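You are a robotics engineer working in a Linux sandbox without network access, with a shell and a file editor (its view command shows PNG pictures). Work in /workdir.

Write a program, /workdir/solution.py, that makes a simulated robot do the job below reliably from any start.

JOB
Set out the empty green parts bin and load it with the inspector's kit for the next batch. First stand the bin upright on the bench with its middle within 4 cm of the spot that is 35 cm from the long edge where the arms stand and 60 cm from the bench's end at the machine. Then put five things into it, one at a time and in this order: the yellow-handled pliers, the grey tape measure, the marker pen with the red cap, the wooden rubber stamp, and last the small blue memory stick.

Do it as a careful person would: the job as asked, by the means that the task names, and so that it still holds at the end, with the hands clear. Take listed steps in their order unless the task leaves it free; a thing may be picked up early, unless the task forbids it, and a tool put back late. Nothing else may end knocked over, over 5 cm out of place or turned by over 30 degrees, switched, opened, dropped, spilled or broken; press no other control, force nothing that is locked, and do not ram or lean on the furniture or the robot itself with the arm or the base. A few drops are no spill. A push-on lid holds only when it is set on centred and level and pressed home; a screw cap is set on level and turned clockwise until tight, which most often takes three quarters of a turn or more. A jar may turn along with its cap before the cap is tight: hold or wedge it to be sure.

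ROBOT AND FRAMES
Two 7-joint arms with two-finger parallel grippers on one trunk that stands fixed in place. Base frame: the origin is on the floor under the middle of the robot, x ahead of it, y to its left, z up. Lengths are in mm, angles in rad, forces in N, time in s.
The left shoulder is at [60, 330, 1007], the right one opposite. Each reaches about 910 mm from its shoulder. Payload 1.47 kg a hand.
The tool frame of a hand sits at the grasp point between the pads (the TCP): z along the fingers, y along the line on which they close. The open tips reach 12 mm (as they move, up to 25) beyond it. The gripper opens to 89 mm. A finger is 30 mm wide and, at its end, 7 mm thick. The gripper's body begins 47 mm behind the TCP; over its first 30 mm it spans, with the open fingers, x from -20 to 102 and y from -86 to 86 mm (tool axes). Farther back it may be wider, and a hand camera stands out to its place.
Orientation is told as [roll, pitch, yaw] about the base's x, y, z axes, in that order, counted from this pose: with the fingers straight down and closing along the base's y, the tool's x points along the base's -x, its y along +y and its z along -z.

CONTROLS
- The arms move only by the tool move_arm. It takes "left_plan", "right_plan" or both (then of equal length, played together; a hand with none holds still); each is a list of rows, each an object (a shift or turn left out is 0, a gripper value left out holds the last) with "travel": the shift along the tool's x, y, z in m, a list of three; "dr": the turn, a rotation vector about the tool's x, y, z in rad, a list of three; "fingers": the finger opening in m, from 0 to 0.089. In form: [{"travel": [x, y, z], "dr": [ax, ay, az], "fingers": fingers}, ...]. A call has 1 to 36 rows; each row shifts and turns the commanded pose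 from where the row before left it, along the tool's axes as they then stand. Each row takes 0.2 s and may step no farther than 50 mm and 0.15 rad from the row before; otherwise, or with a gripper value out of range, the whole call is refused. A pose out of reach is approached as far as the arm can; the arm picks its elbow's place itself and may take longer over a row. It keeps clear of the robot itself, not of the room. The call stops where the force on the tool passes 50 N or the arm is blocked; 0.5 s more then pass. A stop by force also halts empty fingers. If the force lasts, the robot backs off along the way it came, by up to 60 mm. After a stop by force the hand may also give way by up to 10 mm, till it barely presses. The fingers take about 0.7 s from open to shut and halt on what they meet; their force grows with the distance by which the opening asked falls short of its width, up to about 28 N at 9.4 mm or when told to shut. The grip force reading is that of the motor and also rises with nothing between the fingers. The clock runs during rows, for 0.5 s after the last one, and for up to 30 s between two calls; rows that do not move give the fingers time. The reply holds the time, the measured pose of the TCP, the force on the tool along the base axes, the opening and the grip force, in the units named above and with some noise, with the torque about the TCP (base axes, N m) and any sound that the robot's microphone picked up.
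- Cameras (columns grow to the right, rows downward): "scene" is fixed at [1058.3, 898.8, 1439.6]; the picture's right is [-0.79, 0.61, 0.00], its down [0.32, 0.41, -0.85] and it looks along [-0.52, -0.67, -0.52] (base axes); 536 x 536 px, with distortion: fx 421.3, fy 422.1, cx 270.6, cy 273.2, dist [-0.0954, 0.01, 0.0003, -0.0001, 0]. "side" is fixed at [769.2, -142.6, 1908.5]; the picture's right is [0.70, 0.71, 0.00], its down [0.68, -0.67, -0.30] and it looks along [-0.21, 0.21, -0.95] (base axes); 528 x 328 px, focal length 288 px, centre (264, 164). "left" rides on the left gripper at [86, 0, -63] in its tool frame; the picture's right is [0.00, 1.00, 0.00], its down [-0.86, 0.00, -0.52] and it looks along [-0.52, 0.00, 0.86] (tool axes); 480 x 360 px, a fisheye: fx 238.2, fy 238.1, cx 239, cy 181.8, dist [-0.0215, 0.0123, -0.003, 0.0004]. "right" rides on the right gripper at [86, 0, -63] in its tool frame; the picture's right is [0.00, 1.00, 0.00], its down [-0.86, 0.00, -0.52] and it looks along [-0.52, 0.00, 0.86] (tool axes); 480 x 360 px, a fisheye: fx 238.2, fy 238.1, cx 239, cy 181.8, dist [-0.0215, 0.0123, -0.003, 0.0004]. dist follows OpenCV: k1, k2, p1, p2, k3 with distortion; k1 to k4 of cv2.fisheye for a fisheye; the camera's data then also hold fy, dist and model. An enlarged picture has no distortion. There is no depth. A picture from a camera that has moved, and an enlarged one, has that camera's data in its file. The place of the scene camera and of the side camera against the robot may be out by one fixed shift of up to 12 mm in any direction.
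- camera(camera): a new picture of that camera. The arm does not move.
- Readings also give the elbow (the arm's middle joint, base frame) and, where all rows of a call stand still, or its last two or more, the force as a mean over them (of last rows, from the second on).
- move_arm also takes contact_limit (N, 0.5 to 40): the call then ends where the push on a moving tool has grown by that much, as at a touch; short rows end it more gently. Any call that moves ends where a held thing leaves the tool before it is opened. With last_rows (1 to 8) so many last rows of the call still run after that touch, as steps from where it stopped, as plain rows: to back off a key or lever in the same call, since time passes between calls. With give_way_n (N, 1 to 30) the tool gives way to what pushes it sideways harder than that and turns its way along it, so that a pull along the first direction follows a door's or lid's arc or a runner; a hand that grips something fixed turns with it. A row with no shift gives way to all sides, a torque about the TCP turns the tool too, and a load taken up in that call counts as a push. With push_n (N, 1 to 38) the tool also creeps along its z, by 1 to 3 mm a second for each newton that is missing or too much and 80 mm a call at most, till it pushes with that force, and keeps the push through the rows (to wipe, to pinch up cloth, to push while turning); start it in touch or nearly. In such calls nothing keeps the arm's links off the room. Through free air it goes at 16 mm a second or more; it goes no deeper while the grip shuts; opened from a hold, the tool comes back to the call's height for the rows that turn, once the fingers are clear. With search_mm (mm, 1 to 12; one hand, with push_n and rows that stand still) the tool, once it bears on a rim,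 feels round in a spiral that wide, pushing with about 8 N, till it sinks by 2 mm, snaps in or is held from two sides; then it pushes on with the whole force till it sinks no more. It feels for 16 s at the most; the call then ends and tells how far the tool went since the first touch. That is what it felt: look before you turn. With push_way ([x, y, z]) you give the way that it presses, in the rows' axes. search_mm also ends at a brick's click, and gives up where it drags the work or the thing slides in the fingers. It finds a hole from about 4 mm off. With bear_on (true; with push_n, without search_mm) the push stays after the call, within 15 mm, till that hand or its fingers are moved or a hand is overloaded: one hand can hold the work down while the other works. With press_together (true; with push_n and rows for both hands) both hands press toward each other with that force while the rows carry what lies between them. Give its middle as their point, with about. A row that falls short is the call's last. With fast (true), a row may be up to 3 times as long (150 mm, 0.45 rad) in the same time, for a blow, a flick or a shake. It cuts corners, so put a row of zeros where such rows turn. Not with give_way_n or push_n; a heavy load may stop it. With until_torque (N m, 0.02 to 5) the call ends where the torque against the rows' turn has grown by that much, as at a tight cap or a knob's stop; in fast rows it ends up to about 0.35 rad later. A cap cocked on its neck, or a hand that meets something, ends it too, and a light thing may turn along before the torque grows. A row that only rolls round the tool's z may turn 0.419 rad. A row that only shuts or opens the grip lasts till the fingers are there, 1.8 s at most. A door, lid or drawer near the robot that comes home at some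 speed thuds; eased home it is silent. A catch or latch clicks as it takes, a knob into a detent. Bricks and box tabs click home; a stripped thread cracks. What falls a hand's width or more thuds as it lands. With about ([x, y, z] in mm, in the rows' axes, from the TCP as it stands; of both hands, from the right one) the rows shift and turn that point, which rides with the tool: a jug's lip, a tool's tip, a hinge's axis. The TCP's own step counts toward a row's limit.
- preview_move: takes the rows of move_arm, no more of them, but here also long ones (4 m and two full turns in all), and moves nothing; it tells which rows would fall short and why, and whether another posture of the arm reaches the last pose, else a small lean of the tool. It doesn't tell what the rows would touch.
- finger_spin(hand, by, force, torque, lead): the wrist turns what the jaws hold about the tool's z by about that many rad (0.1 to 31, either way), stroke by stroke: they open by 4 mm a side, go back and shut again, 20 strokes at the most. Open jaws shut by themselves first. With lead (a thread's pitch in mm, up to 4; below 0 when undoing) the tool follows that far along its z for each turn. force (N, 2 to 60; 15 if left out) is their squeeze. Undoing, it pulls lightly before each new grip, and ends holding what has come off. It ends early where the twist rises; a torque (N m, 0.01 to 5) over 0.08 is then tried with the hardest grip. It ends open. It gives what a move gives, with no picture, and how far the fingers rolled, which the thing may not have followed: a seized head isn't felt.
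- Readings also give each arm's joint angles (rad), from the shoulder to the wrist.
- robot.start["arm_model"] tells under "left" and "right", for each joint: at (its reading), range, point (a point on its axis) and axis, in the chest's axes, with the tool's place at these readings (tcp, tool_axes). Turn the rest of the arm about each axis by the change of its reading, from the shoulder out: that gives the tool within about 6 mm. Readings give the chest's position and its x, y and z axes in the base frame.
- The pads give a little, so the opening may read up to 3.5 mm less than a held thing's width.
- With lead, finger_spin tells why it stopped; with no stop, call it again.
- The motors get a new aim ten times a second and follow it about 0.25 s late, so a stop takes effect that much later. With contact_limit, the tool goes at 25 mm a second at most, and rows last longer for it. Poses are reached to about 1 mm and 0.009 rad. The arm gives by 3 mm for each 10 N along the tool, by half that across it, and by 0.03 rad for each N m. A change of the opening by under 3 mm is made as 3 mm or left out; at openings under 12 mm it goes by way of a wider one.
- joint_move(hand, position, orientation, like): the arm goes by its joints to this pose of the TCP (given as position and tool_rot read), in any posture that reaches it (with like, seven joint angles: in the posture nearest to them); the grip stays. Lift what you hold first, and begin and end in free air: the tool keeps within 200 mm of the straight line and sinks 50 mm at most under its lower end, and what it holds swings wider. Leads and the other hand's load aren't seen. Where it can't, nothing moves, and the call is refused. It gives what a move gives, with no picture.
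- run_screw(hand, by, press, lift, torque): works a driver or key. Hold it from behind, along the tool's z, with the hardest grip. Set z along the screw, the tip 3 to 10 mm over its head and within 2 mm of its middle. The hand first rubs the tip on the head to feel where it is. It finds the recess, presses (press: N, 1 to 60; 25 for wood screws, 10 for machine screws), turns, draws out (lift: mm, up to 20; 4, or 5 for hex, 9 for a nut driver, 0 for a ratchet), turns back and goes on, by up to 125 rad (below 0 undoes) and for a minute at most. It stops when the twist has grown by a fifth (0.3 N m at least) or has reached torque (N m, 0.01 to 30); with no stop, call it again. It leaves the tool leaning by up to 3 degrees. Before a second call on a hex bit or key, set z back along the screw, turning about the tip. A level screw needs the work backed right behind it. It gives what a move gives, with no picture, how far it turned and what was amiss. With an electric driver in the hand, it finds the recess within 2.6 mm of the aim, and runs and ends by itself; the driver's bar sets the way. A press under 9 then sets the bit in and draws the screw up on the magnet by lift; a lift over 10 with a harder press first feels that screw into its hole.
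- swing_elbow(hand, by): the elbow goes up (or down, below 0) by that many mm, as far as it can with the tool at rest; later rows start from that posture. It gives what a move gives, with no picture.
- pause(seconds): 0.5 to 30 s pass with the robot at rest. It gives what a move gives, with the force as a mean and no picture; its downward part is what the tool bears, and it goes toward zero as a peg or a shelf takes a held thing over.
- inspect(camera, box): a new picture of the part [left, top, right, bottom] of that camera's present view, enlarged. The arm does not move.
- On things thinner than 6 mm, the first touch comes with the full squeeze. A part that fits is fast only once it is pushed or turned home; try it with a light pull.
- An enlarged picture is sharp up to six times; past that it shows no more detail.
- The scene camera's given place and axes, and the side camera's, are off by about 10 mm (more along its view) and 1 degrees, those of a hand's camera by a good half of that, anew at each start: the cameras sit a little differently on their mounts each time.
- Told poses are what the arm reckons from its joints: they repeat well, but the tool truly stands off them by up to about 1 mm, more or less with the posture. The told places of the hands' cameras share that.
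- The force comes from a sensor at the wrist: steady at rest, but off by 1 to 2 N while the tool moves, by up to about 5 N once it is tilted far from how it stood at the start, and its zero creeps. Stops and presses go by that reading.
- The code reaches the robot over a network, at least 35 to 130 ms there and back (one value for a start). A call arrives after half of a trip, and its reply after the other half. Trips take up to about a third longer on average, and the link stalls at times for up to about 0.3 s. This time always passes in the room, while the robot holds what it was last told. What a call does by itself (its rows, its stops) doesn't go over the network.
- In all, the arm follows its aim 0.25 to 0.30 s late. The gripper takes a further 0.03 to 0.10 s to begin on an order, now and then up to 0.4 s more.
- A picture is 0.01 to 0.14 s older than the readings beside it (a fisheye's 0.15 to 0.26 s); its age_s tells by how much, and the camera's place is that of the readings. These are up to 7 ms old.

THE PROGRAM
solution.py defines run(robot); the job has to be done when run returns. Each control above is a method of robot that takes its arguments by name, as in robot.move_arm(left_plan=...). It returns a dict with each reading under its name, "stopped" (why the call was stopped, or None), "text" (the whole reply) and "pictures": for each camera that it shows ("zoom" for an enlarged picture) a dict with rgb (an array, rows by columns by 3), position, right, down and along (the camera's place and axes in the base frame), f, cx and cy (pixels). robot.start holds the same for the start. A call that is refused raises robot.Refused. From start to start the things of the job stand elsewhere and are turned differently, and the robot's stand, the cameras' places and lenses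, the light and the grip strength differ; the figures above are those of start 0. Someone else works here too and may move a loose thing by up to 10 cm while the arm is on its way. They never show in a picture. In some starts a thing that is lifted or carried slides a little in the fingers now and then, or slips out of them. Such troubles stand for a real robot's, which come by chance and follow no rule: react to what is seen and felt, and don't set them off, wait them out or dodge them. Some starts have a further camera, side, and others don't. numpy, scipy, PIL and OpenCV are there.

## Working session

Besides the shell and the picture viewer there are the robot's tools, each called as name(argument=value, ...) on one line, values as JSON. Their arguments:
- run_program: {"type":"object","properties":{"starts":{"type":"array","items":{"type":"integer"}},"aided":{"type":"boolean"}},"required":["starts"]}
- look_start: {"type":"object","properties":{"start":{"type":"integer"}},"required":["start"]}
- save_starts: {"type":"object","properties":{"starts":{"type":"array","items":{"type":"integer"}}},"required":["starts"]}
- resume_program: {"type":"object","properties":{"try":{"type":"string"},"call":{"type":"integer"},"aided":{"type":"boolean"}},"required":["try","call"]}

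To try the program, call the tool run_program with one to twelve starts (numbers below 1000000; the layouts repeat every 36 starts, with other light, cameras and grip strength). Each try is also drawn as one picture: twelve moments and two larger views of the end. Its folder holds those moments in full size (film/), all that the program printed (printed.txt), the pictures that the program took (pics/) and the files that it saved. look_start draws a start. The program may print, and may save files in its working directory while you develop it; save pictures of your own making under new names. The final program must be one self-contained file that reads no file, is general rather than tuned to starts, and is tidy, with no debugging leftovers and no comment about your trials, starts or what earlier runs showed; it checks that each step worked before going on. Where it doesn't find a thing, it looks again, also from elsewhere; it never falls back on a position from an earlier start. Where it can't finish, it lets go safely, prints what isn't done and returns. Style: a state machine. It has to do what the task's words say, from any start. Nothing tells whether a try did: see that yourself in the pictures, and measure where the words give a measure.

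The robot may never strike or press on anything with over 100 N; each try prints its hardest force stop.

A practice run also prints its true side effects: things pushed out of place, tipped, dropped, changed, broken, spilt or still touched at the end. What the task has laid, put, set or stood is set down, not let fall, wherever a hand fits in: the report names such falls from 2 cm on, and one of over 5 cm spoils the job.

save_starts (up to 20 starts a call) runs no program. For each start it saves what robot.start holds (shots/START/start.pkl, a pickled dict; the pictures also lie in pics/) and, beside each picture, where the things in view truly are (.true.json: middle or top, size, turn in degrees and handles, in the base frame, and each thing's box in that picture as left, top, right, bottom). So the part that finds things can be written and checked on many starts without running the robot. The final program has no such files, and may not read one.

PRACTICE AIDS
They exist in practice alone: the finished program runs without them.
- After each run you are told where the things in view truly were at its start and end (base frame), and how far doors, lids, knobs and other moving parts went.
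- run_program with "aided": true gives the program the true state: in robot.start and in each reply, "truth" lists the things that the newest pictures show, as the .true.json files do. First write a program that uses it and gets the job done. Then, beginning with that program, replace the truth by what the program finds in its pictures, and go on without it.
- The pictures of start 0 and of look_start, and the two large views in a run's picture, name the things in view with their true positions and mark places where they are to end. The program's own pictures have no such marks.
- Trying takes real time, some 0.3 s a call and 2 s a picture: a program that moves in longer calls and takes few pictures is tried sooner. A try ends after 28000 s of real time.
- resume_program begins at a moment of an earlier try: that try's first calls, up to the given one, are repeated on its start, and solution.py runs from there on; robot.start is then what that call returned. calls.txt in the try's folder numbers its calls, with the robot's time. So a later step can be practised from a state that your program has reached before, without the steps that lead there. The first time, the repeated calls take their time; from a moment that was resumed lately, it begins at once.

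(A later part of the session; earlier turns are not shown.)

```bash
cd /workdir/dev; cat src/00* src/10_geometry.py
```

```text
"""Stand the green parts bin on its spot and load it with the inspector's kit.

The hand cameras measure the bench and fit shape models to the things. A planner picks, for each
carry, a grip and a place that are in reach and clear, by way of a rest on the bench where one
carry can't do it. A state machine runs the carries and checks each of them.
Lengths are in mm, angles in rad, and poses are 4 x 4 matrices in the base frame.
"""
from collections import Counter
from contextlib import suppress
from copy import copy
from dataclasses import dataclass, field, replace
from enum import Enum, auto
from functools import lru_cache, partial
from itertools import product

import cv2
import numpy as np
from scipy.ndimage import gaussian_filter1d, map_coordinates, maximum_filter1d
from scipy.spatial.transform import Rotation
from scipy.stats import theilslopes

# ---------------------------------------------------------------- the job

BIN, PLIERS, TAPE, PEN, STAMP, STICK = (
    "parts bin", "pliers", "tape measure", "marker pen", "rubber stamp", "memory stick")
KIT = (PLIERS, TAPE, PEN, STAMP, STICK)
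SPOT_FROM_EDGE, SPOT_FROM_END, SPOT_TOLERANCE = 350.0, 600.0, 40.0

# ---------------------------------------------------------------- poses

X, Y, Z = np.eye(3)
FINGERS_DOWN = np.diag([1.0, -1.0, -1.0])  # tool x ahead
TOLD_ZERO = np.diag([-1.0, 1.0, -1.0])  # the tool's axes at a told orientation of zero


def unit(v):
    return v / np.linalg.norm(v, axis=-1, keepdims=True)


def wrap(angle):
    return (angle + np.pi) % (2 * np.pi) - np.pi


def turn(axis, angle):
    """Rotation matrices about an axis, for one angle or many."""
    return Rotation.from_rotvec(np.multiply.outer(angle, axis)).as_matrix()


def vector(x, y, z):
    return np.stack(np.broadcast_arrays(x, y, z), -1).astype(float)


def pose(rotation=np.eye(3), position=np.zeros(3)):
    rotation, position = np.asarray(rotation), np.asarray(position)
    result = np.zeros(np.broadcast_shapes(rotation.shape[:-2], position.shape[:-1]) + (4, 4))
    result[..., :3, :3], result[..., :3, 3], result[..., 3, 3] = rotation, position, 1.0
    return result


def place(poses, points):
    """Points given in a body's frame, placed by one pose or many."""
    return points @ np.swapaxes(poses[..., :3, :3], -1, -2) + poses[..., None, :3, 3]


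def raised(poses, height):
    return pose(position=vector(0, 0, height)) @ poses


def close(a, b, distance, angle):
    """Whether two poses are within that distance and angle of each other."""
    swing = Rotation.from_matrix(a[:3, :3].T @ b[:3, :3])
    return np.linalg.norm(a[:3, 3] - b[:3, 3]) < distance and swing.magnitude() < angle


def heading(direction):
    return np.arctan2(direction[..., 1], direction[..., 0])


def level(angle):
    """The level direction with this heading."""
    return vector(np.cos(angle), np.sin(angle), 0)


# ---------------------------------------------------------------- shapes

def outline(corners, step=7.0, closed=True):
    """Points along the lines that join the corners."""
    corners = np.asarray(corners, float)
    ends = np.roll(corners, -1, 0) if closed else corners[1:]
    lines = [np.linspace(a, b, int(np.linalg.norm(b - a) / step) + 2) for a, b in zip(corners, ends)]
    return np.unique(np.vstack(lines).round(2), axis=0)


def loft(*rings, step=7.0):
    """Points on the edges of the solid that runs through these rings of corners."""
    lines = [outline(ring, step) for ring in rings]
    lines += [outline(line, step, closed=False) for line in zip(*rings)]
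    return np.unique(np.vstack(lines), axis=0)


def rectangle(x, y, z):
    return [(x[0], y[0], z), (x[1], y[0], z), (x[1], y[1], z), (x[0], y[1], z)]


def block(x, y, z, step=7.0):
    return loft(rectangle(x, y, z[0]), rectangle(x, y, z[1]), step=step)


def ring(axis, centre, radius, count=12):
    """Corners of a circle about the x or z axis."""
    return turn(axis, np.arange(count) * 2 * np.pi / count) @ (Y * radius) + centre


def rod(*sections):
    """A round body along x; each section is (x, y, radius)."""
    return loft(*[ring(X, (x, y, 0), radius) for x, y, radius in sections], step=12.0)


def lathed(*sections):
    """A round body along z; each section is (z, radius)."""
    return loft(*[ring(Z, (0, 0, z), radius, 16) for z, radius in sections], step=12.0)


def mirrored(points):
    return points * (1, -1, 1)


@dataclass(frozen=True)
class Grip:
    """Where the pads close on a thing, in the thing's frame."""
    point: tuple
    axis: tuple  # the line on which the fingers close
    width: float
    low: float  # height of the pads' lowest corner over the support
    slide: float  # how far the grip may shift along the thing
    gap: float = 22.0  # opening beyond the width on the way down
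    round: bool = False  # any level closing line will do
    risk: float = 0.0  # the cost of choosing it
    twist: float = 0.0  # the closing fingers turn the thing by this much


@dataclass(eq=False)
class Form:
    """One way in which a thing is found on a level top: its convex parts and how it is gripped."""
    name: str
    coloured: list  # the parts in the colour that it is known by
    plain: list
    grips: tuple
    rotation: np.ndarray = field(default_factory=lambda: np.eye(3))
    ajar: bool = False  # it has to be pinched shut before it is carried

    def __post_init__(self):
        self.points = np.vstack(self.coloured + self.plain)
        self.length = np.ptp(self.points, axis=0).max()

    def resting(self, x, y, yaw, support):
        """Its pose when it rests on a top of that height."""
        height = support - (self.points @ self.rotation[2]).min()
        return pose(turn(Z, yaw) @ self.rotation, vector(x, y, height))


# The bin's x runs from its low front to its back.
BIN_HALF, BIN_FOOT, BIN_WALL = np.array([116.5, 74.0]), np.array([113.0, 70.5]), 3.0
BIN_HEIGHT, BIN_LIP, BIN_MOUTH = 125.0, 67.0, 65.0
PLIERS_HINGE = np.array([42.0, 0.0, 0.0])


def bin_forms():
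    (a, b), (foot_a, foot_b), top, wall = BIN_HALF, BIN_FOOT, BIN_HEIGHT / 2, BIN_WALL
    lip_a = foot_a + (a - foot_a) * BIN_LIP / BIN_HEIGHT

    def slab(x_foot, y_foot, x_top, y_top, z_top=top):
        return loft(rectangle(x_foot, y_foot, -top), rectangle(x_top, y_top, z_top), step=12.0)

    side = slab((-foot_a, foot_a), (foot_b - wall, foot_b), (-a, a), (b - wall, b))
    post = slab((-foot_a, wall - foot_a), (BIN_MOUTH, foot_b), (-a, wall - a), (BIN_MOUTH, b))
    back = slab((foot_a - wall, foot_a), (-foot_b, foot_b), (a - wall, a), (-b, b))
    lip = slab((-foot_a, wall - foot_a), (-foot_b, foot_b), (-lip_a, wall - lip_a), (-foot_b, foot_b),
               BIN_LIP - top)
    floor = np.vstack([block((-foot_a, foot_a), (-y, y), (-top, wall - top), 20.0) for y in (foot_b, 42, 14)])
    grips = (Grip((0, b - 2, top), Y, wall, 92, 35), Grip((0, 2 - b, top), Y, wall, 92, 35),
             Grip((a - 2, 0, top), X, wall, 90, 12, risk=6))
    return [Form(BIN, [side, mirrored(side), post, mirrored(post), back, lip, floor], [], grips)]


def pliers_forms():
    tail = rod((-85, 20.5, 4.5), (-82, 20.5, 6.0), (-43, 20.5, 6.3))
    neck = rod((-43, 20.5, 6.3), (-13, 18, 7.0), (10, 14.5, 7.4), (17, 14, 6.3))
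    shank = rod((17, 13, 5), (31, 7, 5))
    jaw = block((31, 68), (-12.5, 0), (-7.5, 7.5))
    nose = block((68, 87), (-9, 0), (-6, 6))
    by_handles, by_jaws = Grip((-10, 0, 0), Y, 50, 1.5, 9), Grip((66, 0, 0), Y, 24, 2, 3, gap=50)

    def spread(angle):
        half = [(part - PLIERS_HINGE) @ turn(Z, angle) + PLIERS_HINGE for part in (tail, neck, shank, jaw, nose)]
        both = [side for part in half for side in (part, mirrored(part))]
        return Form(PLIERS, both[:4], both[4:], (by_jaws if angle else by_handles,), ajar=angle > 0)

    return [spread(angle) for angle in (0, 0.12, 0.18, 0.24, 0.3, 0.36)]


def tape_forms():
    arc = [(34 * np.cos(angle), 33.5 * np.sin(angle)) for angle in np.linspace(0, np.pi, 13)]
    profile = arc + [(-35.5, -30), (-33, -33.5), (33, -33.5), (35.5, -30)]
    case = loft(*[[(x, y, z) for x, z in profile] for y in (-15.5, 15.5)], step=10.0)
    by_faces = Grip((0, 0, 5), Y, 32, 38, 12)
    askew = [replace(by_faces, low=28, gap=45, risk=7, twist=twist) for twist in (0.45, -0.45)]
    return [Form(TAPE, [case], [], (by_faces, *askew, Grip((0, 0, -8), X, 71, 10, 2, risk=3))),
            Form(TAPE, [case], [], (Grip((0, 0, 0), Z, 67, 8, 3), Grip((0, 0, -5), X, 70, 8, 3)), turn(X, np.pi / 2))]


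def pen_forms():
    cap = rod((20, 0, 9), (63, 0, 9), (67.5, 0, 6.5))
    end = rod((-67.5, 0, 8), (-59, 0, 8.3))
    barrel = rod((-59, 0, 8.5), (20, 0, 8.5))
    return [Form(PEN, [cap, end], [barrel], (Grip((0, 0, 0), Y, 17, 2, 30),))]


def stamp_forms():
    foot = block((-31, 31), (-15, 15), (-39, -19))
    neck = lathed((-19, 8), (-2, 7))
    knob = lathed((-2, 7), (8, 10), (17, 14.5), (25, 16), (32, 13.5), (37, 8), (39, 2))
    parts = [foot, neck, knob]
    on_side = (Grip((24, 0, -29), Z, 20, 6, 3), Grip((-24, 0, -29), Z, 20, 6, 3), Grip((0, 0, 22), X, 32, 3, 2))
    on_end = (Grip((0, 0, -25), Y, 30, 12, 4), Grip((0, 0, 23), Y, 32, 3, 2))
    return [Form(STAMP, parts, [], (Grip((0, 0, 24), Y, 32, 51, 0, round=True),)),
            Form(STAMP, parts, [], on_side, turn(X, np.pi / 2)),
            Form(STAMP, parts, [], on_end, turn(Y, np.radians(109)))]


def stick_forms():
    """Its colour doesn't tell at which end the plug is, so there is room for one at each."""
    body = block((-22.5, 22.5), (-8.7, 8.7), (-4.5, 4.5))
    plug = block((22.5, 35.5), (-6, 6), (-2.3, 2.3))
    grips = (Grip((0, 0, 0), Y, 18, 1.5, 9), Grip((0, 0, 0), X, 58, 1.5, 1, gap=31, risk=3))
    return [Form(STICK, [body], [plug, -plug], grips)]


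# The first form of each thing is the one in which it is set down.
FORMS = {BIN: bin_forms(), PLIERS: pliers_forms(), TAPE: tape_forms(), PEN: pen_forms(),
         STAMP: stamp_forms(), STICK: stick_forms()}
COLOUR = {BIN: "green", PLIERS: "yellow", TAPE: "dark", PEN: "red", STAMP: "wood", STICK: "blue"}
WEIGHT = {BIN: 3.3, PLIERS: 2.1, TAPE: 2.0, PEN: 0.3, STAMP: 0.5, STICK: 0.1}  # N
STANDING = (TAPE, STAMP)  # these topple if they are set down askew


@dataclass
class Thing:
    form: Form
    pose: np.ndarray

    @property
    def name(self):
        return self.form.name

    @property
    def centre(self):
        return self.pose[:3, 3]

    @property
    def yaw(self):
        return heading(self.pose[:3, :3] @ self.form.rotation[0])

    @property
    def points(self):
        return place(self.pose, self.form.points)

    @property
    def parts(self):
        return [place(self.pose, part) for part in self.form.coloured + self.form.plain]

    @property
    def solid(self):
        """The parts that a hand must keep clear of: all but the bin's floor."""
        return self.parts[:-1] if self.name == BIN else self.parts

    def at(self, new_pose):
        return Thing(self.form, new_pose)

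    def matches(self, other, distance, angle):
        """Whether the other lies in the same way, within that distance and angle."""
        return self.form is other.form and close(self.pose, other.pose, distance, angle)


# ---------------------------------------------------------------- the arms

SHOULDER = {"left": np.array([60.0, 330.0, 1007.0]), "right": np.array([60.0, -330.0, 1007.0])}
WRIST_BACK, WRIST_OFFSET, WRIST_REACH, WRIST_NEAREST, WRIST_RADIUS = 247.0, 76.0, 647.0, 290.0, 55.0
SPIN_LIMIT = 2.85
FULL_OPEN, PAD_HALF, PAD_LENGTH = 89.0, 15.5, 40.0
CAMERA_PLACE, CAMERA_LEAN = np.array([86.0, 0.0, -63.0]), 0.542
PALM_EDGE = np.array([[22.0, -30.0, -47.0], [22.0, 30.0, -47.0]])


def distance_from(side, points):
    """The level distance from a shoulder."""
    return np.linalg.norm((points - SHOULDER[side])[..., :2], axis=-1)


def link_angle(opening):
    return np.arcsin((opening / 2 - 9) / 55)


def tip_depth(opening):
    """How far the finger tips reach beyond the TCP."""
    return 55 * np.cos(link_angle(opening)) - 29.6


@lru_cache(maxsize=None)
def hand_parts(opening):
    """Convex parts of the hand in the tool frame; the first two are the pads."""
    half, tip, angle = opening / 2, tip_depth(opening), link_angle(opening)

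    def knuckle(radius, lead):
        return 35 + radius * np.sin(angle + lead), -91 + radius * np.cos(angle + lead)

    def section(z, x, y):
        return [(sx * a, sy * b, z) for sx, sy, order in ((1, 1, 1), (-1, 1, -1), (-1, -1, 1), (1, -1, -1))
                for a, b in ((x, y - 12), (x - 9, y))[::order]]

    pad = block((-PAD_HALF, PAD_HALF), (half, half + 7), (tip - PAD_LENGTH, tip), 10.0)
    backing = block((-8, 8), (half + 7, half + 14), (tip - PAD_LENGTH, tip - 8), 10.0)
    side_view = [(half + 4, tip - 42), (half + 17, tip - 42), knuckle(60, 0.1), knuckle(56.5, 0.49), (45, -85), (14, -70)]
    linkage = loft(*[[(x, y, z) for y, z in side_view] for x in (-8, 8)], step=9.0)
    body = loft(section(-47, 22, 46), section(-55, 25, 52), section(-100, 31, 51), section(-147, 38, 46), step=10.0)
    flange = loft(ring(Z, (0, 0, -150), 40, 10), ring(Z, (0, 0, -290), 42, 10), step=30.0)
    camera = block((75, 109), (-12, 12), (-98, -65), 12.0)
    bracket = outline([(35, 0, -118), (80, 0, -88), (35, 0, -125)], 12.0)
    back_box = block((-57, -34), (-16, 16), (-119, -82), 10.0)
    return [pad, mirrored(pad), backing, mirrored(backing), linkage, mirrored(linkage), body, flange,
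            camera, bracket, back_box]


@lru_cache(maxsize=None)
def hand_points(opening):
    return np.vstack(hand_parts(opening))


def wrist_of(side, tools):
    """Where the wrist joint stands when the arm reaches out for these tool poses."""
    along = tools[..., :3, 2]
    back = tools[..., :3, 3] - WRIST_BACK * along
    out = back - SHOULDER[side]
    return back - WRIST_OFFSET * unit(out - along * (out * along).sum(-1, keepdims=True))


def reach_left(side, tools):
    """How far the wrist is from the end of its reach."""
    distance = np.linalg.norm(wrist_of(side, tools) - SHOULDER[side], axis=-1)
    return np.minimum(WRIST_REACH - distance, distance - WRIST_NEAREST)


def lean_and_spin(side, tools):
    """The tool's lean from straight down (a rotation vector) and its spin from 'camera outward'."""
    along = tools[..., :3, 2]
    axis = np.cross(-Z, along)
    sine = np.linalg.norm(axis, axis=-1, keepdims=True) + 1e-9
    lean = axis / sine * np.arctan2(sine, -along[..., 2:])
    upright = np.swapaxes(Rotation.from_rotvec(lean).as_matrix(), -1, -2) @ tools[..., :3, :3]
    return lean, wrap(heading(upright[..., 0]) - heading(tools[..., :3, 3] - SHOULDER[side]))


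def tool_pose(side, position, lean, spin):
    yaw = heading(position - SHOULDER[side]) + spin
    return pose(Rotation.from_rotvec(lean).as_matrix() @ turn(Z, yaw) @ FINGERS_DOWN, position)


def within_reach(side, tools):
    """The poses, drawn in toward the shoulder where they are out of reach."""
    for _ in range(4):
        out = wrist_of(side, tools) - SHOULDER[side]
        excess = np.maximum(np.linalg.norm(out, axis=-1, keepdims=True) - WRIST_REACH + 2, 0)
        tools = pose(position=-excess * unit(out * (1, 1, 0))) @ tools
    return tools


class Obstacles:
    """Things as upright prisms, so that what is clear of them can also rise straight up."""

    def __init__(self, parts):
        rows = []
        for part in parts:
            (x, y), (length, width), angle = cv2.minAreaRect(part[:, :2].astype(np.float32))
            rows.append((x, y, np.cos(np.radians(angle)), np.sin(np.radians(angle)), length / 2, width / 2, part[:, 2].max()))
        self.prisms = np.array(rows, np.float32).reshape(-1, 7)

    def clearance(self, points, far=40.0):
        """The least distance of each set of points from the prisms: below 0 inside, at most `far`."""
        x, y, z = (np.ascontiguousarray(points[..., i], np.float32) for i in range(3))
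        least = np.full(x.shape[:-1], far)
        lowest = z.reshape(-1, z.shape[-1]).min(0)
        middles, spans = self.prisms[:, :2], np.hypot(self.prisms[:, 4:5], self.prisms[:, 5:6]) + far
        near = ((middles + spans > (x.min(), y.min())) & (middles - spans < (x.max(), y.max()))).all(1)
        for cx, cy, cos, sin, length, width, top in self.prisms[near & (self.prisms[:, 6] + far > lowest.min())]:
            low = lowest < top + far
            dx, dy = x[..., low] - cx, y[..., low] - cy
            a, b, c = np.abs(dx * cos + dy * sin) - length, np.abs(dy * cos - dx * sin) - width, z[..., low] - top
            outside = np.sqrt(np.maximum(a, 0) ** 2 + np.maximum(b, 0) ** 2 + np.maximum(c, 0) ** 2)
            least = np.minimum(least, (outside + np.minimum(np.maximum(np.maximum(a, b), c), 0)).min(-1))
        return leastcat: 'src/00*': No such file or directory
```

```bash
cd /workdir/dev; cat src/30_planner.py
```

```text
# ---------------------------------------------------------------- planning

EASY, BARRED = 9.0, 100.0  # costs up to which a pick has room to spare, and from which a thing can't be done
DETOUR = 8.0  # the cost that is worth a rest on the way
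SPARE = 9.0  # margin for the errors of a forecast
RELEASE_GAP = 6.0  # opening beyond a thing's width
HOVER = 100.0


@dataclass(frozen=True)
class Seat:
    """How a thing is held and where it goes in the bin, so that the hand and the whole kit fit in."""
    facings: tuple
    slide: float
    tilt: float
    where: tuple  # x, y, askew, pitch, roll, lift in the bin
    leeway: tuple


SEATS = {
    PLIERS: Seat((0,), -3, 0.77, (18.5, 5, -0.58, 0.04, 0.49, 0), (15, 8, 0.15, 0.1, 0.1, 0)),
    TAPE: Seat((0, np.pi), -2, 0.58, (-67, -26.5, -0.7, 0, 0, 0), (15, 12, 0.3, 0.02, 0.02, 0)),
    PEN: Seat((0, np.pi), -22, 0.55, (23, 16, 0.6, 0, -0.29, 14), (25, 15, 0.4, 0.2, 0.2, 14)),
    STAMP: Seat((1.7, 4.82), 0, 0.47, (-68, 24, 1.0, 0, 0, 0), (18, 15, 0.4, 0.03, 0.03, 0)),
    STICK: Seat((0, np.pi), 4, 0.25, (5, 13, 0.2, -0.38, 0.1, 18), (35, 20, 0.6, 0.4, 0.3, 18)),
}
WHOLE_BIN = [(-95, 60), (-55, 55), (-1.3, 1.3), (-0.3, 0.45), (-0.45, 0.45), (0, 45)]


@dataclass
class Carry:
    """One pick and put."""
    thing: Thing
    side: str
    grip: Grip
    hold: np.ndarray  # the thing's pose in the tool frame
    end: np.ndarray  # the thing's pose when it is let go
    cost: float
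    final: bool  # False for a rest on the way

    @property
    def pick(self):
        return gripped(self.thing.pose, self.grip) @ np.linalg.inv(self.hold)

    @property
    def put(self):
        return self.end @ np.linalg.inv(self.hold)

    @property
    def into_bin(self):
        return self.final and self.thing.name != BIN

    @property
    def end_form(self):
        """The form in which the thing is left: as it was found, unless it is stood up."""
        form = self.thing.form
        return form if self.end[2, :3] @ form.rotation[2] > 0.99 else FORMS[form.name][0]


def cheapest(carries):
    return min((carry for carry in carries if carry and carry.cost < BARRED), key=lambda carry: carry.cost, default=None)


def feasible(carries):
    """The carries that can be made, or else the one that comes nearest."""
    return [carry for carry in carries if carry.cost < BARRED] or [min(carries, key=lambda carry: carry.cost)]


def shortfall(value, least, ample):
    """The cost of a margin: none when ample, barred when under the least."""
    short = np.maximum((ample - value) / (ample - least), 0)
    return np.where(short > 1, BARRED + 10 * short, 4 * short ** 2)


def minimise(cost, bounds, rounds=12, count=80):
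    """A repeatable search that samples ever closer round its best samples."""
    random = np.random.default_rng(0)
    low, high = np.array(bounds, float).T
    samples = np.vstack([(low + high) / 2, random.uniform(low, high, (4 * count, len(low)))])
    values = cost(*samples.T)
    for _ in range(rounds):
        best = np.argsort(values)[:12]
        samples, values = samples[best], values[best]
        spread = 0.6 * samples.std(0) + 0.015 * (high - low)
        fresh = samples[random.integers(len(best), size=count)] + random.normal(size=(count, len(low))) * spread
        fresh = np.clip(fresh, low, high)
        samples, values = np.vstack([samples, fresh]), np.concatenate([values, cost(*fresh.T)])
    return samples[values.argmin()], values.min()


def approach_opening(grip):
    return min(grip.width + grip.gap, FULL_OPEN)


def release_opening(grip):
    return grip.width + RELEASE_GAP


def open_hand(grip, hold, poses):
    """The points of the hand, open round a thing at these poses."""
    return place(poses @ np.linalg.inv(hold), hand_points(approach_opening(grip)))


def gripped(resting, grip):
    """A thing's pose once the fingers have closed on it."""
    return pose(turn(Z, grip.twist) @ resting[:3, :3], resting[:3, 3])


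def holds(form, grip, facing, slide, tilt):
    """A resting thing's pose in the tool frame, for a hand with this facing that leans by `tilt` along it."""
    resting = form.resting(0, 0, 0, 0)
    top = place(resting, form.points)[:, 2].max()
    facing = facing + heading(form.rotation @ np.array(grip.axis)) + np.pi / 2
    rotation = turn(Z, facing) @ FINGERS_DOWN @ turn(Y, tilt)
    sine, cosine = np.sin(tilt)[..., None], np.cos(tilt)[..., None]
    tip_height = grip.low + PAD_HALF * np.abs(sine)
    across, back = (a.ravel() for a in np.meshgrid(np.linspace(-1, 1, 17) * PAD_HALF, np.linspace(0, PAD_LENGTH, 21)))
    touching = tip_height + across * sine + back * cosine < top
    lead = ((across * cosine - back * sine) * touching).sum(-1) / touching.sum(-1)
    point = place(resting, np.array([grip.point], float))[0] * (1, 1, 0)
    tip = point + level(facing) * (slide - lead)[..., None] + Z * tip_height
    return np.linalg.inv(pose(rotation, tip - tip_depth(grip.width) * rotation[..., 2])) @ resting


class Planner:
    """Chooses carries for one thing among the others, bar the `ignored`; `spare` adds to the hand's margins."""

    def __init__(self, world, name, spare=0.0, ignored=()):
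        self.world, self.thing, self.bench, self.spare = world, world.things[name], world.bench, spare
        self.left_out = [other for each in (name, *ignored) for other in world.riding_with(each)]
        self.others = world.obstacles(self.left_out)
        self.upright = FORMS[name][0]

    def onward(self):
        """The carry to the goal, or else one to a rest from which that can be made."""
        arrivals = self.arrivals()
        direct = cheapest(self.direct(arrival) for arrival in arrivals)
        if direct and direct.cost < min(arrival.cost for arrival in arrivals) + DETOUR:
            return direct
        return cheapest([direct, self.to_rest(arrivals)])

    def aside(self, wanted=None):
        """A carry that rests the thing out of the way of the bin, and of the hand in a `wanted` carry."""
        arrivals = Planner(self.world.with_bin_placed(), self.thing.name).arrivals()
        hand = hand_parts(approach_opening(wanted.grip)) if wanted else []
        return self.to_rest(arrivals, [place(wanted.pick, part) for part in hand])

    def easily_picked(self):
        return any(self.in_place(*choice).cost < EASY for choice in self.choices(self.thing.form))

    # ---- costs

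    def arm_cost(self, side, tools):
        lean, spin = lean_and_spin(side, tools)
        reach = np.minimum(reach_left(side, tools), reach_left(side, raised(tools, HOVER)) + 4)
        wrist = wrist_of(side, tools)
        forearm = wrist[..., None, :] + unit(SHOULDER[side] - wrist)[..., None, :] * np.arange(0, 200, 40)[:, None]
        room = np.minimum(self.others.clearance(forearm, 100.0), wrist[..., 2] - self.bench.top) - WRIST_RADIUS
        shunned = sum(25 * np.exp(-((tools - tool)[..., :3, :] ** 2 / (0.1, 0.1, 0.1, 150)).sum((-1, -2)))
                      for tool in self.world.shunned)
        return (shortfall(reach, -1, 7) + shortfall(SPIN_LIMIT - np.abs(spin), 0, 1.3) + shortfall(room, 5, 30)
                + 0.8 * (lean ** 2).sum(-1) + shunned)

    def lean_cost(self, grip, hand):
        """The cost of a hand that leans so far that it comes near to the bench."""
        heights, body = hand[..., 2] - self.bench.top, hand_points(approach_opening(grip))[:, 2] < -35
        return shortfall(heights[..., body].min(-1), 4, 14) + shortfall(heights.min(-1), -1, 0)

    def bench_cost(self, side, grip, hold, poses, others=None):
        """The cost of taking or leaving the thing at these poses on the bench."""
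        hand = open_hand(grip, hold, poses)
        return (self.arm_cost(side, poses @ np.linalg.inv(hold)) + self.lean_cost(grip, hand)
                + shortfall((others or self.others).clearance(hand) - self.spare, 8, 20))

    def grip_cost(self, grip, hold, slide):
        """The cost of a hold as such: off the grip's middle, or with the hand too near the thing."""
        resting = self.thing.form.resting(0, 0, 0, 0)
        gap = Obstacles(self.thing.at(resting).solid).clearance(open_hand(grip, hold, gripped(resting, grip)))
        return shortfall(gap, 1, 5) + 1.5 * (slide / max(grip.slide, 1)) ** 2 + grip.risk

    def pick_cost(self, side, grip, hold, slide):
        return self.bench_cost(side, grip, hold, gripped(self.thing.pose, grip)) + self.grip_cost(grip, hold, slide)

    # ---- carries

    @staticmethod
    def choices(form):
        """Each arm, grip and facing, with the bounds of facing, slide and tilt."""
        for side, grip, facing in product(SHOULDER, form.grips, (0, np.pi)):
            swivel = np.pi / 2 if grip.round else 0
            yield side, grip, [(facing - swivel, facing + swivel), (-grip.slide, grip.slide), (-0.9, 1.1)]

    def best_hold(self, form, side, grip, bounds, cost, end, final=False):
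        """The carry to `end` in the hold within the bounds for which `cost(hold, slide)` is least."""
        best, value = minimise(lambda facing, slide, tilt: cost(holds(form, grip, facing, slide, tilt), slide), bounds, 4, 30)
        return Carry(self.thing, side, grip, holds(form, grip, *best), end, value, final)

    def in_place(self, side, grip, bounds):
        """The best way to grip the thing and leave it where it is."""
        return self.best_hold(self.thing.form, side, grip, bounds, partial(self.pick_cost, side, grip), self.thing.pose)

    def righting(self, side, grip, bounds):
        """The best hold for standing a toppled thing up, wherever that is done."""
        lying, standing = (form.resting(0, 0, 0, self.bench.top) for form in (self.thing.form, self.upright))

        def cost(hold, slide):
            leaning = sum(self.lean_cost(grip, open_hand(grip, hold, each)) for each in (lying, standing))
            return leaning + self.grip_cost(grip, hold, slide)

        return self.best_hold(self.thing.form, side, grip, bounds, cost, standing)

    def arrivals(self):
        """The ways to set the thing down at its goal, leaving aside how it gets into the hand."""
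        if self.thing.name == BIN:
            found = [self.to_spot(*choice) for choice in self.choices(self.upright)]
        else:
            seat, grip = SEATS[self.thing.name], self.upright.grips[0]
            found = [self.to_seat(grip, holds(self.upright, grip, facing, seat.slide, seat.tilt))
                     for facing in seat.facings]
        return feasible(found)

    def direct(self, arrival):
        """The arrival as a whole carry from where the thing is."""
        if self.thing.form is not self.upright:
            return None
        cost = arrival.cost + self.bench_cost(arrival.side, arrival.grip, arrival.hold, self.thing.pose)
        return replace(arrival, cost=float(cost))

    def to_spot(self, side, grip, bounds):
        target = self.world.bin_target()
        crowding = shortfall(self.others.clearance(target.points), 3, 15)

        def cost(hold, slide):
            return self.bench_cost(side, grip, hold, target.pose) + self.grip_cost(grip, hold, slide) + crowding

        return self.best_hold(self.upright, side, grip, bounds, cost, target.pose, final=True)

    def seat_poses(self, grip, hold, x, y, askew, pitch, roll, lift):
        """The thing in the bin, lowered till it or the hand is `lift` over the floor, and its gap from there."""
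        bin_ = self.world.things[BIN]
        facing = heading(self.upright.rotation @ hold[0, :3])
        rotation = turn(Z, bin_.yaw + askew) @ turn(Y, pitch) @ turn(X, roll) @ turn(Z, -facing) @ self.upright.rotation
        poses = pose(rotation, vector(x, y, 0) @ bin_.pose[:3, :3].T + bin_.centre)
        lowest = place(poses, self.upright.points)[..., 2].min(-1)
        tips = place(poses @ np.linalg.inv(hold), hand_points(release_opening(grip)))[..., 2].min(-1)
        return raised(poses, self.bench.top + BIN_WALL + lift - np.minimum(lowest, tips)), np.maximum(lowest - tips, 0)

    def to_seat(self, grip, hold):
        """The best place in the bin for the thing in this hold."""
        side, seat, bin_ = self.world.loader, SEATS[self.thing.name], self.world.things[BIN]
        walls, contents = Obstacles(banked_walls(bin_)), self.world.obstacles(without=(self.thing.name, BIN))
        stands = self.thing.name in STANDING
        lying_height = self.upright.resting(0, 0, 0, self.bench.top + BIN_WALL)[2, 3]
        nominal, leeway = np.array(seat.where), np.array(seat.leeway)

        def cost(*where):
            pitch, roll, lift = where[3:]
            poses, gap = self.seat_poses(grip, hold, *where)
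            tools = poses @ np.linalg.inv(hold)
            hand, load = place(tools, hand_points(release_opening(grip))), place(poses, self.upright.points)
            inside = (BIN_FOOT - BIN_WALL - np.abs(place(np.linalg.inv(bin_.pose), load)[..., :2])).min((-1, -2))
            fall = poses[..., 2, 3] - lying_height - lift
            return (self.arm_cost(side, tools) + shortfall(walls.clearance(hand), 0, 11) + shortfall(inside, 1, 8)
                    + shortfall(contents.clearance(hand), *((0, 10) if stands else (-4, 1)))
                    + shortfall(contents.clearance(load), *((0, 8) if stands else (-4, 0)))
                    + shortfall(-gap, -14, -3) + np.maximum(fall - 12, 0) ** 2 / 25 + lift * (0.8 if stands else 0.08)
                    + (pitch ** 2 + roll ** 2) * (100 if stands else 2)
                    + np.hypot(where[0] - nominal[0], 2 * (where[1] - nominal[1])) / 15)

        best, value = minimise(cost, list(zip(nominal - leeway, nominal + leeway)))
        if value > 25:
            best, value = min((best, value), minimise(cost, WHOLE_BIN, 16, 200), key=lambda found: found[1])
        return Carry(self.thing, side, grip, hold, self.seat_poses(grip, hold, *best)[0], value, True)

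    def to_rest(self, arrivals, reserved=()):
        """The next carry toward resting the thing upright and shut, ready for one of the arrivals."""
        form = self.thing.form
        if form.ajar:
            return cheapest(self.in_place(*choice) for choice in self.choices(form))
        carry = self.to_free_place(self.upright, arrivals, reserved)
        if carry or form is self.upright:
            return carry
        return self.to_free_place(form, feasible([self.righting(*choice) for choice in self.choices(form)]), reserved)

    def to_free_place(self, form, sequels, reserved):
        """The best carry to a free place on the bench, in this form, from which one of the sequels can follow."""
        target = self.world.bin_target().parts if self.thing.name != BIN else []
        planned = self.world.obstacles(self.left_out, [*target, *reserved])
        (near, far), (first, last) = self.bench.rest_zone
        found = []
        for side, grip, bounds in self.choices(self.thing.form):
            if self.in_place(side, grip, bounds).cost >= BARRED:
                continue

            def cost(facing, slide, tilt, x, y, yaw):
                hold = holds(self.thing.form, grip, facing, slide, tilt)
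                poses = form.resting(x, y, yaw, self.bench.top)
                load = place(poses, form.points)
                then = np.min([sequel.cost + self.bench_cost(sequel.side, sequel.grip, sequel.hold, poses, planned)
                               for sequel in sequels], 0)
                way = np.hypot(x - self.thing.centre[0], y - self.thing.centre[1])
                return (self.pick_cost(side, grip, hold, slide) + self.bench_cost(side, grip, hold, poses)
                        + shortfall(planned.clearance(load, 70.0), 15, 65) + shortfall(self.bench.room(load), 15, 45)
                        + np.minimum(then, 40 + then / 20) + way / 200)

            best, value = minimise(cost, bounds + [(near, far), (first, last), (-np.pi, np.pi)])
            found.append(Carry(self.thing, side, grip, holds(self.thing.form, grip, *best[:3]),
                               form.resting(*best[3:], self.bench.top), value, False))
        return cheapest(found)


def banked_walls(bin_):
    """The bin's walls, the side walls made thick to the outside so that a search is led inward."""
    bank = block((-BIN_HALF[0], BIN_HALF[0]), (BIN_HALF[1] - BIN_WALL, 300), (0, BIN_HEIGHT / 2), 300.0)
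    return bin_.solid + [place(bin_.pose, bank), place(bin_.pose, mirrored(bank))]


def gap_between(thing, other):
    return Obstacles(other.parts).clearance(thing.points, 200.0)


def in_the_bins_way(world, name):
    """Whether a thing lies on the bin's spot, or so near that it would be hard to pick up later."""
    later = world.with_bin_placed()
    gap = gap_between(world.things[name], later.things[BIN])
    return gap < 25 or (gap < 150 and not Planner(later, name, SPARE).easily_picked())


def make_way_for(plan, world, name):
    """The carry that `plan` gives, with less margin if need be, or else one that moves a neighbour out of its way."""
    carry = plan(Planner(world, name)) or plan(Planner(world, name, -SPARE / 2))
    gaps = {other.name: gap_between(world.things[name], other) for other in world.others(name, *world.loaded)}
    neighbours = sorted((other for other in gaps if gaps[other] < 200), key=lambda other: (other == BIN, gaps[other]))
    for count, other in enumerate(neighbours, 1):
        wanted = not carry and plan(Planner(world, name, ignored=neighbours[:count]))
        if wanted:
            carry = Planner(world, other).aside(wanted)
    return carry


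def choose_carry(world, name):
    """The next carry toward getting a thing to its goal, or None; what is in the bin's way is moved first."""
    for other in KIT:
        if name == BIN and not world.in_bin(other) and in_the_bins_way(world, other):
            carry = make_way_for(Planner.aside, world, other)
            if carry:
                return carry
    return make_way_for(Planner.onward, world, name)
```

```bash
cd /workdir/dev; cat src/40_arms.py src/60_job.py
```

```text
# ---------------------------------------------------------------- moving

FREE_STEP, LOADED_STEP, CREEP_STEP, TURN_STEP, MOST_ROWS = 45.0, 30.0, 2.0, 0.13, 36
MARGIN, OVER_BENCH = 22.0, 30.0  # kept on the way from other things and from the bench
SAG = 22.0  # how far a load may slide down in the fingers
TOUCH = 3.0  # N
INWARD = {"left": -1, "right": 1}
EASY_POSTURE = [0.0, 0.4, 0.0, 1.3, 0.0, 1.5, 0.0]


def station(side, radius, inward, height, spin=0.0, tilt=0.0):
    """A tool pose, told from the shoulder in the same way for both arms."""
    bearing = INWARD[side] * inward
    rotation = turn(Z, bearing + INWARD[side] * spin) @ FINGERS_DOWN @ turn(Y, tilt)
    return pose(rotation, SHOULDER[side] * (1, 1, 0) + radius * level(bearing) + height * Z)


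PARKED = {side: station(side, 530, -0.1, 1150) for side in SHOULDER}
IN_THE_OPEN = {side: station(side, 530, 0.2, 1150) for side in SHOULDER}


def between(start, end, step):
    """Poses from after the start up to the end, none more than a row from the one before."""
    swing = Rotation.from_matrix(start[:3, :3].T @ end[:3, :3]).as_rotvec()
    shift = end[:3, 3] - start[:3, 3]
    count = int(max(np.linalg.norm(shift) / step, np.linalg.norm(swing) / TURN_STEP) - 1e-6) + 1
    share = np.arange(1, count + 1)[:, None] / count
    return list(pose(start[:3, :3] @ Rotation.from_rotvec(share * swing).as_matrix(), start[:3, 3] + share * shift))


def across(side, start, end):
    """Tool poses from start to end, round the shoulder and with the spin kept within its limits."""
    ends = np.stack([start, end])
    lean, spin = lean_and_spin(side, ends)
    offset = ends[:, :3, 3] - SHOULDER[side]
    stops = np.column_stack([np.hypot(offset[:, 0], offset[:, 1]), heading(offset), offset[:, 2], spin, lean])
    span = stops[1] - stops[0]
    count = int(max(np.linalg.norm(offset[1] - offset[0]) / 30, abs(span[3]) / 0.11, np.linalg.norm(span[4:]) / 0.11))
    stops = np.linspace(*stops, count + 2)
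    position = SHOULDER[side] + stops[:, :1] * level(stops[:, 1]) + stops[:, 2:3] * Z
    return tool_pose(side, position, stops[:, 4:], stops[:, 3])


def lifted(side, path, hand, load, obstacles, floor):
    """The path, raised where the hand or its load would come too near to the bench or to other things."""
    lowest = place(path, np.vstack([hand, load]))[..., 2].min(-1)
    lifts = np.maximum(floor + OVER_BENCH - lowest, 0)
    for _ in range(24):
        tools = within_reach(side, raised(path, lifts))
        points = np.concatenate([place(tools, hand), place(tools, load) - SAG * Z], -2)
        blocked = obstacles.clearance(points, MARGIN) < MARGIN
        if not blocked.any():
            break
        lifts = lifts + 10 * blocked
    heights = maximum_filter1d(path[:, 2, 3] + lifts, 3)
    heights = np.minimum(np.maximum.accumulate(heights), np.maximum.accumulate(heights[::-1])[::-1])  # no dips
    return within_reach(side, raised(path, heights - path[:, 2, 3]))


def row(start, end):
    change = np.linalg.inv(start) @ end
    return {"travel": (change[:3, 3] / 1000).tolist(), "dr": Rotation.from_matrix(change[:3, :3]).as_rotvec().tolist()}


class Arm:
    def __init__(self, robot, side):
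        self.robot, self.side = robot, side
        self.read(robot.start)

    def read(self, reply):
        rotation = Rotation.from_euler("xyz", reply[f"{self.side}_tool_rot"]).as_matrix() @ TOLD_ZERO
        self.tool = pose(rotation, reply[f"{self.side}_position"])
        self.width = reply[f"{self.side}_gripper_width"]
        self.joints = reply[f"{self.side}_joint angles"]
        return reply["stopped"]

    @property
    def points(self):
        return hand_points(float(np.clip(round(self.width), 0, FULL_OPEN)))

    @property
    def twisted(self):
        """Whether the upper arm has rolled so far that a joint may soon meet its limit."""
        return abs(self.joints[2]) > 1.0

    def play(self, rows, **limits):
        return self.read(self.robot.move_arm(**{f"{self.side}_plan": rows}, **limits))

    def move(self, path, step=FREE_STEP, **limits):
        """Go through the poses. Returns why the arm stopped on the way, or None."""
        path = list(path)
        while path:
            path = [fine for a, b in zip([self.tool] + path, path) for fine in between(a, b, step)]
            part, path = path[:MOST_ROWS], path[MOST_ROWS:]
            stopped = self.play([row(a, b) for a, b in zip([self.tool] + part, part)], **limits)
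            if stopped:
                return stopped
        return None

    def arrive(self, path, step=FREE_STEP):
        """Go through the poses and true up the last. Tells whether the tool got there."""
        if self.move(path, step):
            return False
        if not close(self.tool, path[-1], 1.2, 0.012):
            self.move(path[-1:], step)
        return close(self.tool, path[-1], 8, 0.05)

    def take_easy_posture(self, end):
        """Go to a pose in free air by the joints, so that each ends far from its limits."""
        orientation = Rotation.from_matrix(end[:3, :3] @ TOLD_ZERO).as_euler("xyz")
        with suppress(self.robot.Refused):
            self.read(self.robot.joint_move(hand=self.side, position=end[:3, 3].tolist(),
                                            orientation=orientation.tolist(), like=EASY_POSTURE))

    def lower(self, end, beyond, touch):
        """Go straight down to a pose, and `beyond` it, but stop at a touch. Returns why it stopped, or None."""
        height = max(self.tool[2, 3] - end[2, 3], 0)
        approach = within_reach(self.side, raised(end, np.linspace(height, min(height, 12), 2 + int(height / 40))[1:]))
        return self.move(approach, contact_limit=touch) or self.move([raised(end, -beyond)], CREEP_STEP, contact_limit=touch)

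    def rise(self, height, **limits):
        return self.move(within_reach(self.side, raised(self.tool, np.array([5, 15, height]))), LOADED_STEP, **limits)

    def open_to(self, opening):
        return self.play([{"fingers": min(opening, FULL_OPEN) / 1000}])

    def picture(self):
        """A picture of the hand's camera, taken once the arm is at rest, with the hand's pose and opening."""
        self.read(self.robot.pause(seconds=0.5))
        return self.robot.camera(camera=self.side)["pictures"][self.side], self.tool, self.width


class Arms(dict):
    """Both arms, by their sides, and their ways over the bench."""

    def __init__(self, robot, world):
        super().__init__({side: Arm(robot, side) for side in SHOULDER})
        self.world = world

    def go(self, side, end, carry=None):
        """Take an empty hand to a pose, or a load to over it; the other arm makes room. Tells whether it got there."""
        self.park("left" if side == "right" else "right")
        if self[side].twisted and not carry and self.travel(side, IN_THE_OPEN[side]):
            self[side].take_easy_posture(IN_THE_OPEN[side])
        return self.travel(side, end, carry)

    def travel(self, side, end, carry=None):
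        arm, world = self[side], self.world
        path = across(side, arm.tool, end)
        if carry:
            load, obstacles = place(carry.hold, carry.thing.form.points), world.obstacles(world.riding_with(carry.thing.name))
            return arm.arrive(lifted(side, path, arm.points, load, obstacles, world.bench.top), LOADED_STEP)
        if world.bench:
            path = lifted(side, path, arm.points, np.zeros((0, 3)), world.obstacles(), world.bench.top)
            if world.obstacles().clearance(place(end, arm.points)) > 5:
                path = [*path, within_reach(side, end)]
        return arm.arrive(path)

    def park(self, side):
        if not close(self[side].tool, PARKED[side], 30, 0.3):
            self.travel(side, PARKED[side])
# ---------------------------------------------------------------- the state machine

MOST_PLANS = 14  # for each thing
MOST_DIVERSIONS = 4  # for each carry
WIDTH_LEEWAY = (-5.0, 6.0)  # of the opening, while a thing is held
EARLY_TOUCH = 34.0  # a load that touches higher than this over its place has met something else


class State(Enum):
    SURVEY = auto()
    CHECK = auto()
    PLAN = auto()
    APPROACH = auto()
    GRASP = auto()
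    CARRY = auto()
    SET_DOWN = auto()
    DIVERT = auto()
    GIVE_UP = auto()
    FINISH = auto()
    DONE = auto()


class Job:
    """Each state's method does its step and returns the next state."""

    def __init__(self, robot):
        self.robot, self.world = robot, World()
        self.arms = Arms(robot, self.world)
        self.eyes = Eyes(self.world, self.arms)
        self.carry, self.holding, self.diversions = None, False, 0
        self.plans = Counter()
        self.trouble = None

    def run(self):
        steps = {State.SURVEY: self.survey, State.CHECK: self.check, State.PLAN: self.plan,
                 State.APPROACH: self.approach, State.GRASP: self.grasp, State.CARRY: self.transport,
                 State.SET_DOWN: self.set_down, State.DIVERT: self.divert, State.GIVE_UP: self.give_up,
                 State.FINISH: self.finish}
        state = State.SURVEY
        while state is not State.DONE:
            try:
                state = steps[state]()
            except self.robot.Refused as refusal:
                state = State.DONE if state is State.FINISH else self.fail(f"a call was refused ({refusal})")

    # ---- helpers

    @property
    def arm(self):
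        return self.arms[self.carry.side]

    def fail(self, trouble):
        if self.trouble:
            return State.FINISH
        self.trouble = trouble
        return State.GIVE_UP

    def bin_placed(self):
        world = self.world
        if BIN not in world.things or not world.loader:
            return False
        off_spot = np.linalg.norm((world.things[BIN].centre - world.bench.spot)[:2])
        leeway = (25, 0.3) if world.loaded else (10, 0.15)
        return off_spot < SPOT_TOLERANCE - 5 and world.things[BIN].matches(world.bin_target(), *leeway)

    def undone(self):
        return [BIN] * (not self.bin_placed()) + [name for name in KIT if not self.world.in_bin(name)]

    def still_held(self):
        low, high = WIDTH_LEEWAY
        width = self.carry.grip.width
        return max(width + low, 1.0) < self.arm.width < width + high

    def withdraw(self):
        """Rise from a thing with a light hand; then it has to be looked at."""
        self.holding = False
        self.world.doubted.add(self.carry.thing.name)
        if self.arm.rise(HOVER, contact_limit=2 * TOUCH):
            self.arm.open_to(self.arm.width + RELEASE_GAP)
            self.arm.rise(HOVER, contact_limit=6 * TOUCH)
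        return State.CHECK

    def note_load_below(self):
        """Suppose that the load comes to rest straight under its place in the hand."""
        load, top = self.carry.thing.at(self.arm.tool @ self.carry.hold), self.world.bench.top
        form = self.carry.end_form
        support = np.clip(load.points[:, 2].min(), top + BIN_WALL, top + 18) if self.carry.into_bin else top
        self.world.update(Thing(form, form.resting(*load.centre[:2], Thing(form, load.pose).yaw, support)))

    def let_go(self):
        self.note_load_below()
        self.arm.open_to(self.arm.width + RELEASE_GAP + 2)
        return self.withdraw()

    def lost(self):
        print(f"The {self.carry.thing.name} slipped out of the fingers.")
        self.note_load_below()
        return self.withdraw()

    # ---- states

    def survey(self):
        for side, arm in self.arms.items():
            arm.take_easy_posture(PARKED[side])
        if self.eyes.survey(LOOKOUTS[:4]) or self.eyes.survey(LOOKOUTS):
            return State.CHECK
        return self.fail("the bench's edges can't be seen")

    def check(self):
        """Find each thing whose place is in doubt."""
        world = self.world
        for name in [name for name in FORMS if name in world.doubted]:
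            believed = world.things.get(name)
            thing = self.eyes.locate(name, self.carry.side if self.carry else "right")
            if not thing and not world.in_bin(name):
                return self.fail(f"the {name} can't be found")
            if not thing:
                print(f"The {name} was left in the bin, but is hidden there.")
                world.doubted.discard(name)
            if not thing or (believed and thing.matches(believed, 10, 0.3) and self.carry.thing.name != name):
                self.eyes.false_alarms[name] += 1
        return State.PLAN

    def plan(self):
        world = self.world
        if not world.loader:
            world.choose_loader()
        undone = self.undone()
        name = undone[0] if undone else None
        self.plans[name] += 1
        if self.plans[name] > MOST_PLANS:
            return self.fail(f"the {name or 'last check'} took too many tries")
        if world.doubted:
            return State.CHECK
        if not undone:
            return State.FINISH
        carry = choose_carry(world, name)
        if not carry:
            return self.fail(f"there is no clear way to carry the {name}")
        self.carry, self.diversions = carry, 0
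        return State.APPROACH

    def approach(self):
        """Hover over the thing and look whether the plan still fits it."""
        carry, name = self.carry, self.carry.thing.name
        arrived = self.arms.go(carry.side, raised(carry.pick, HOVER))
        self.arm.open_to(FULL_OPEN)
        if not arrived:
            self.world.shunned.append(carry.pick)
        seen = arrived and self.eyes.look(carry.side, name)
        if not seen:
            self.world.doubted.add(name)
        if self.world.doubted or not seen.matches(carry.thing, 10, 0.12):
            return State.PLAN
        self.carry = replace(carry, thing=seen)
        return State.GRASP

    def grasp(self):
        arm, carry = self.arm, self.carry
        pick, flat = carry.pick, carry.grip.low < 4
        arm.open_to(approach_opening(carry.grip))
        arm.arrive([within_reach(arm.side, raised(pick, max(arm.tool[2, 3] - pick[2, 3], 0)))])
        # Flat things are taken just over the top, which the tips feel for first.
        tips_high = place(pick, arm.points)[:, 2].min() - self.world.bench.top if flat else 0.0
        touched = arm.lower(raised(pick, -tips_high), 4.0 * flat, TOUCH)
        if arm.tool[2, 3] > pick[2, 3] - tips_high + 5:
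            self.world.shunned.append(pick)
            return self.withdraw()
        arm.move([raised(arm.tool, max(tips_high, 1.0)) if touched else pick])
        arm.open_to(0)
        if carry.thing.form.ajar or not self.still_held():
            arm.open_to(approach_opening(carry.grip))
            return self.withdraw()
        self.holding = True
        return State.CARRY

    def transport(self):
        arrived = not self.arm.rise(20) and self.arms.go(self.carry.side, self.carry.put, self.carry)
        if not self.still_held():
            return self.lost()
        if not arrived:
            return State.DIVERT
        if self.carry.into_bin and self.eyes.bin_has_moved(self.carry):
            self.world.doubted.add(BIN)
            return State.DIVERT
        return State.SET_DOWN

    def set_down(self):
        arm, carry = self.arm, self.carry
        arm.lower(carry.put, 24 if carry.into_bin else 10, WEIGHT[carry.thing.name] + 2)
        if not self.still_held():
            return self.lost()
        if arm.tool[2, 3] - carry.put[2, 3] > EARLY_TOUCH:
            return State.DIVERT
        arm.move([raised(arm.tool, -0.7)])
        return self.let_go()

    def divert(self):
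        """The load can't be set down as planned: try another seat in the bin, or else put it back."""
        carry, world = self.carry, self.world
        self.diversions += 1
        if self.diversions > MOST_DIVERSIONS:
            return self.fail(f"the {carry.thing.name} can't be set down anywhere")
        if not world.doubted:
            world.shunned.append(carry.put)
        self.carry = replace(carry, end=gripped(carry.thing.pose, carry.grip), final=False)
        if carry.into_bin and not world.doubted and self.diversions < MOST_DIVERSIONS - 1:
            self.carry = cheapest([Planner(world, carry.thing.name).to_seat(carry.grip, carry.hold)]) or self.carry
        return State.CARRY

    def give_up(self):
        """Lower what is held till it bears on something, and let go of it."""
        if self.holding:
            height = place(self.arm.tool @ self.carry.hold, self.carry.thing.form.points)[:, 2].min() - self.world.bench.top
            self.arm.lower(raised(self.arm.tool, -height), 5, WEIGHT[self.carry.thing.name] + 2)
            self.arm.open_to(self.arm.width + RELEASE_GAP + 2)
            self.withdraw()
        return State.FINISH

    def finish(self):
        if self.trouble:
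            steps = ["standing the bin on its spot" if name == BIN else f"loading the {name}" for name in self.undone()]
            print(f"Not finished, since {self.trouble}. Not done: {', '.join(steps) or 'the last check'}.")
        else:
            print("The bin stands on its spot, with the kit in it.")
        for side in self.arms:
            self.arms.park(side)
        return State.DONE


def run(robot):
    Job(robot).run()
```

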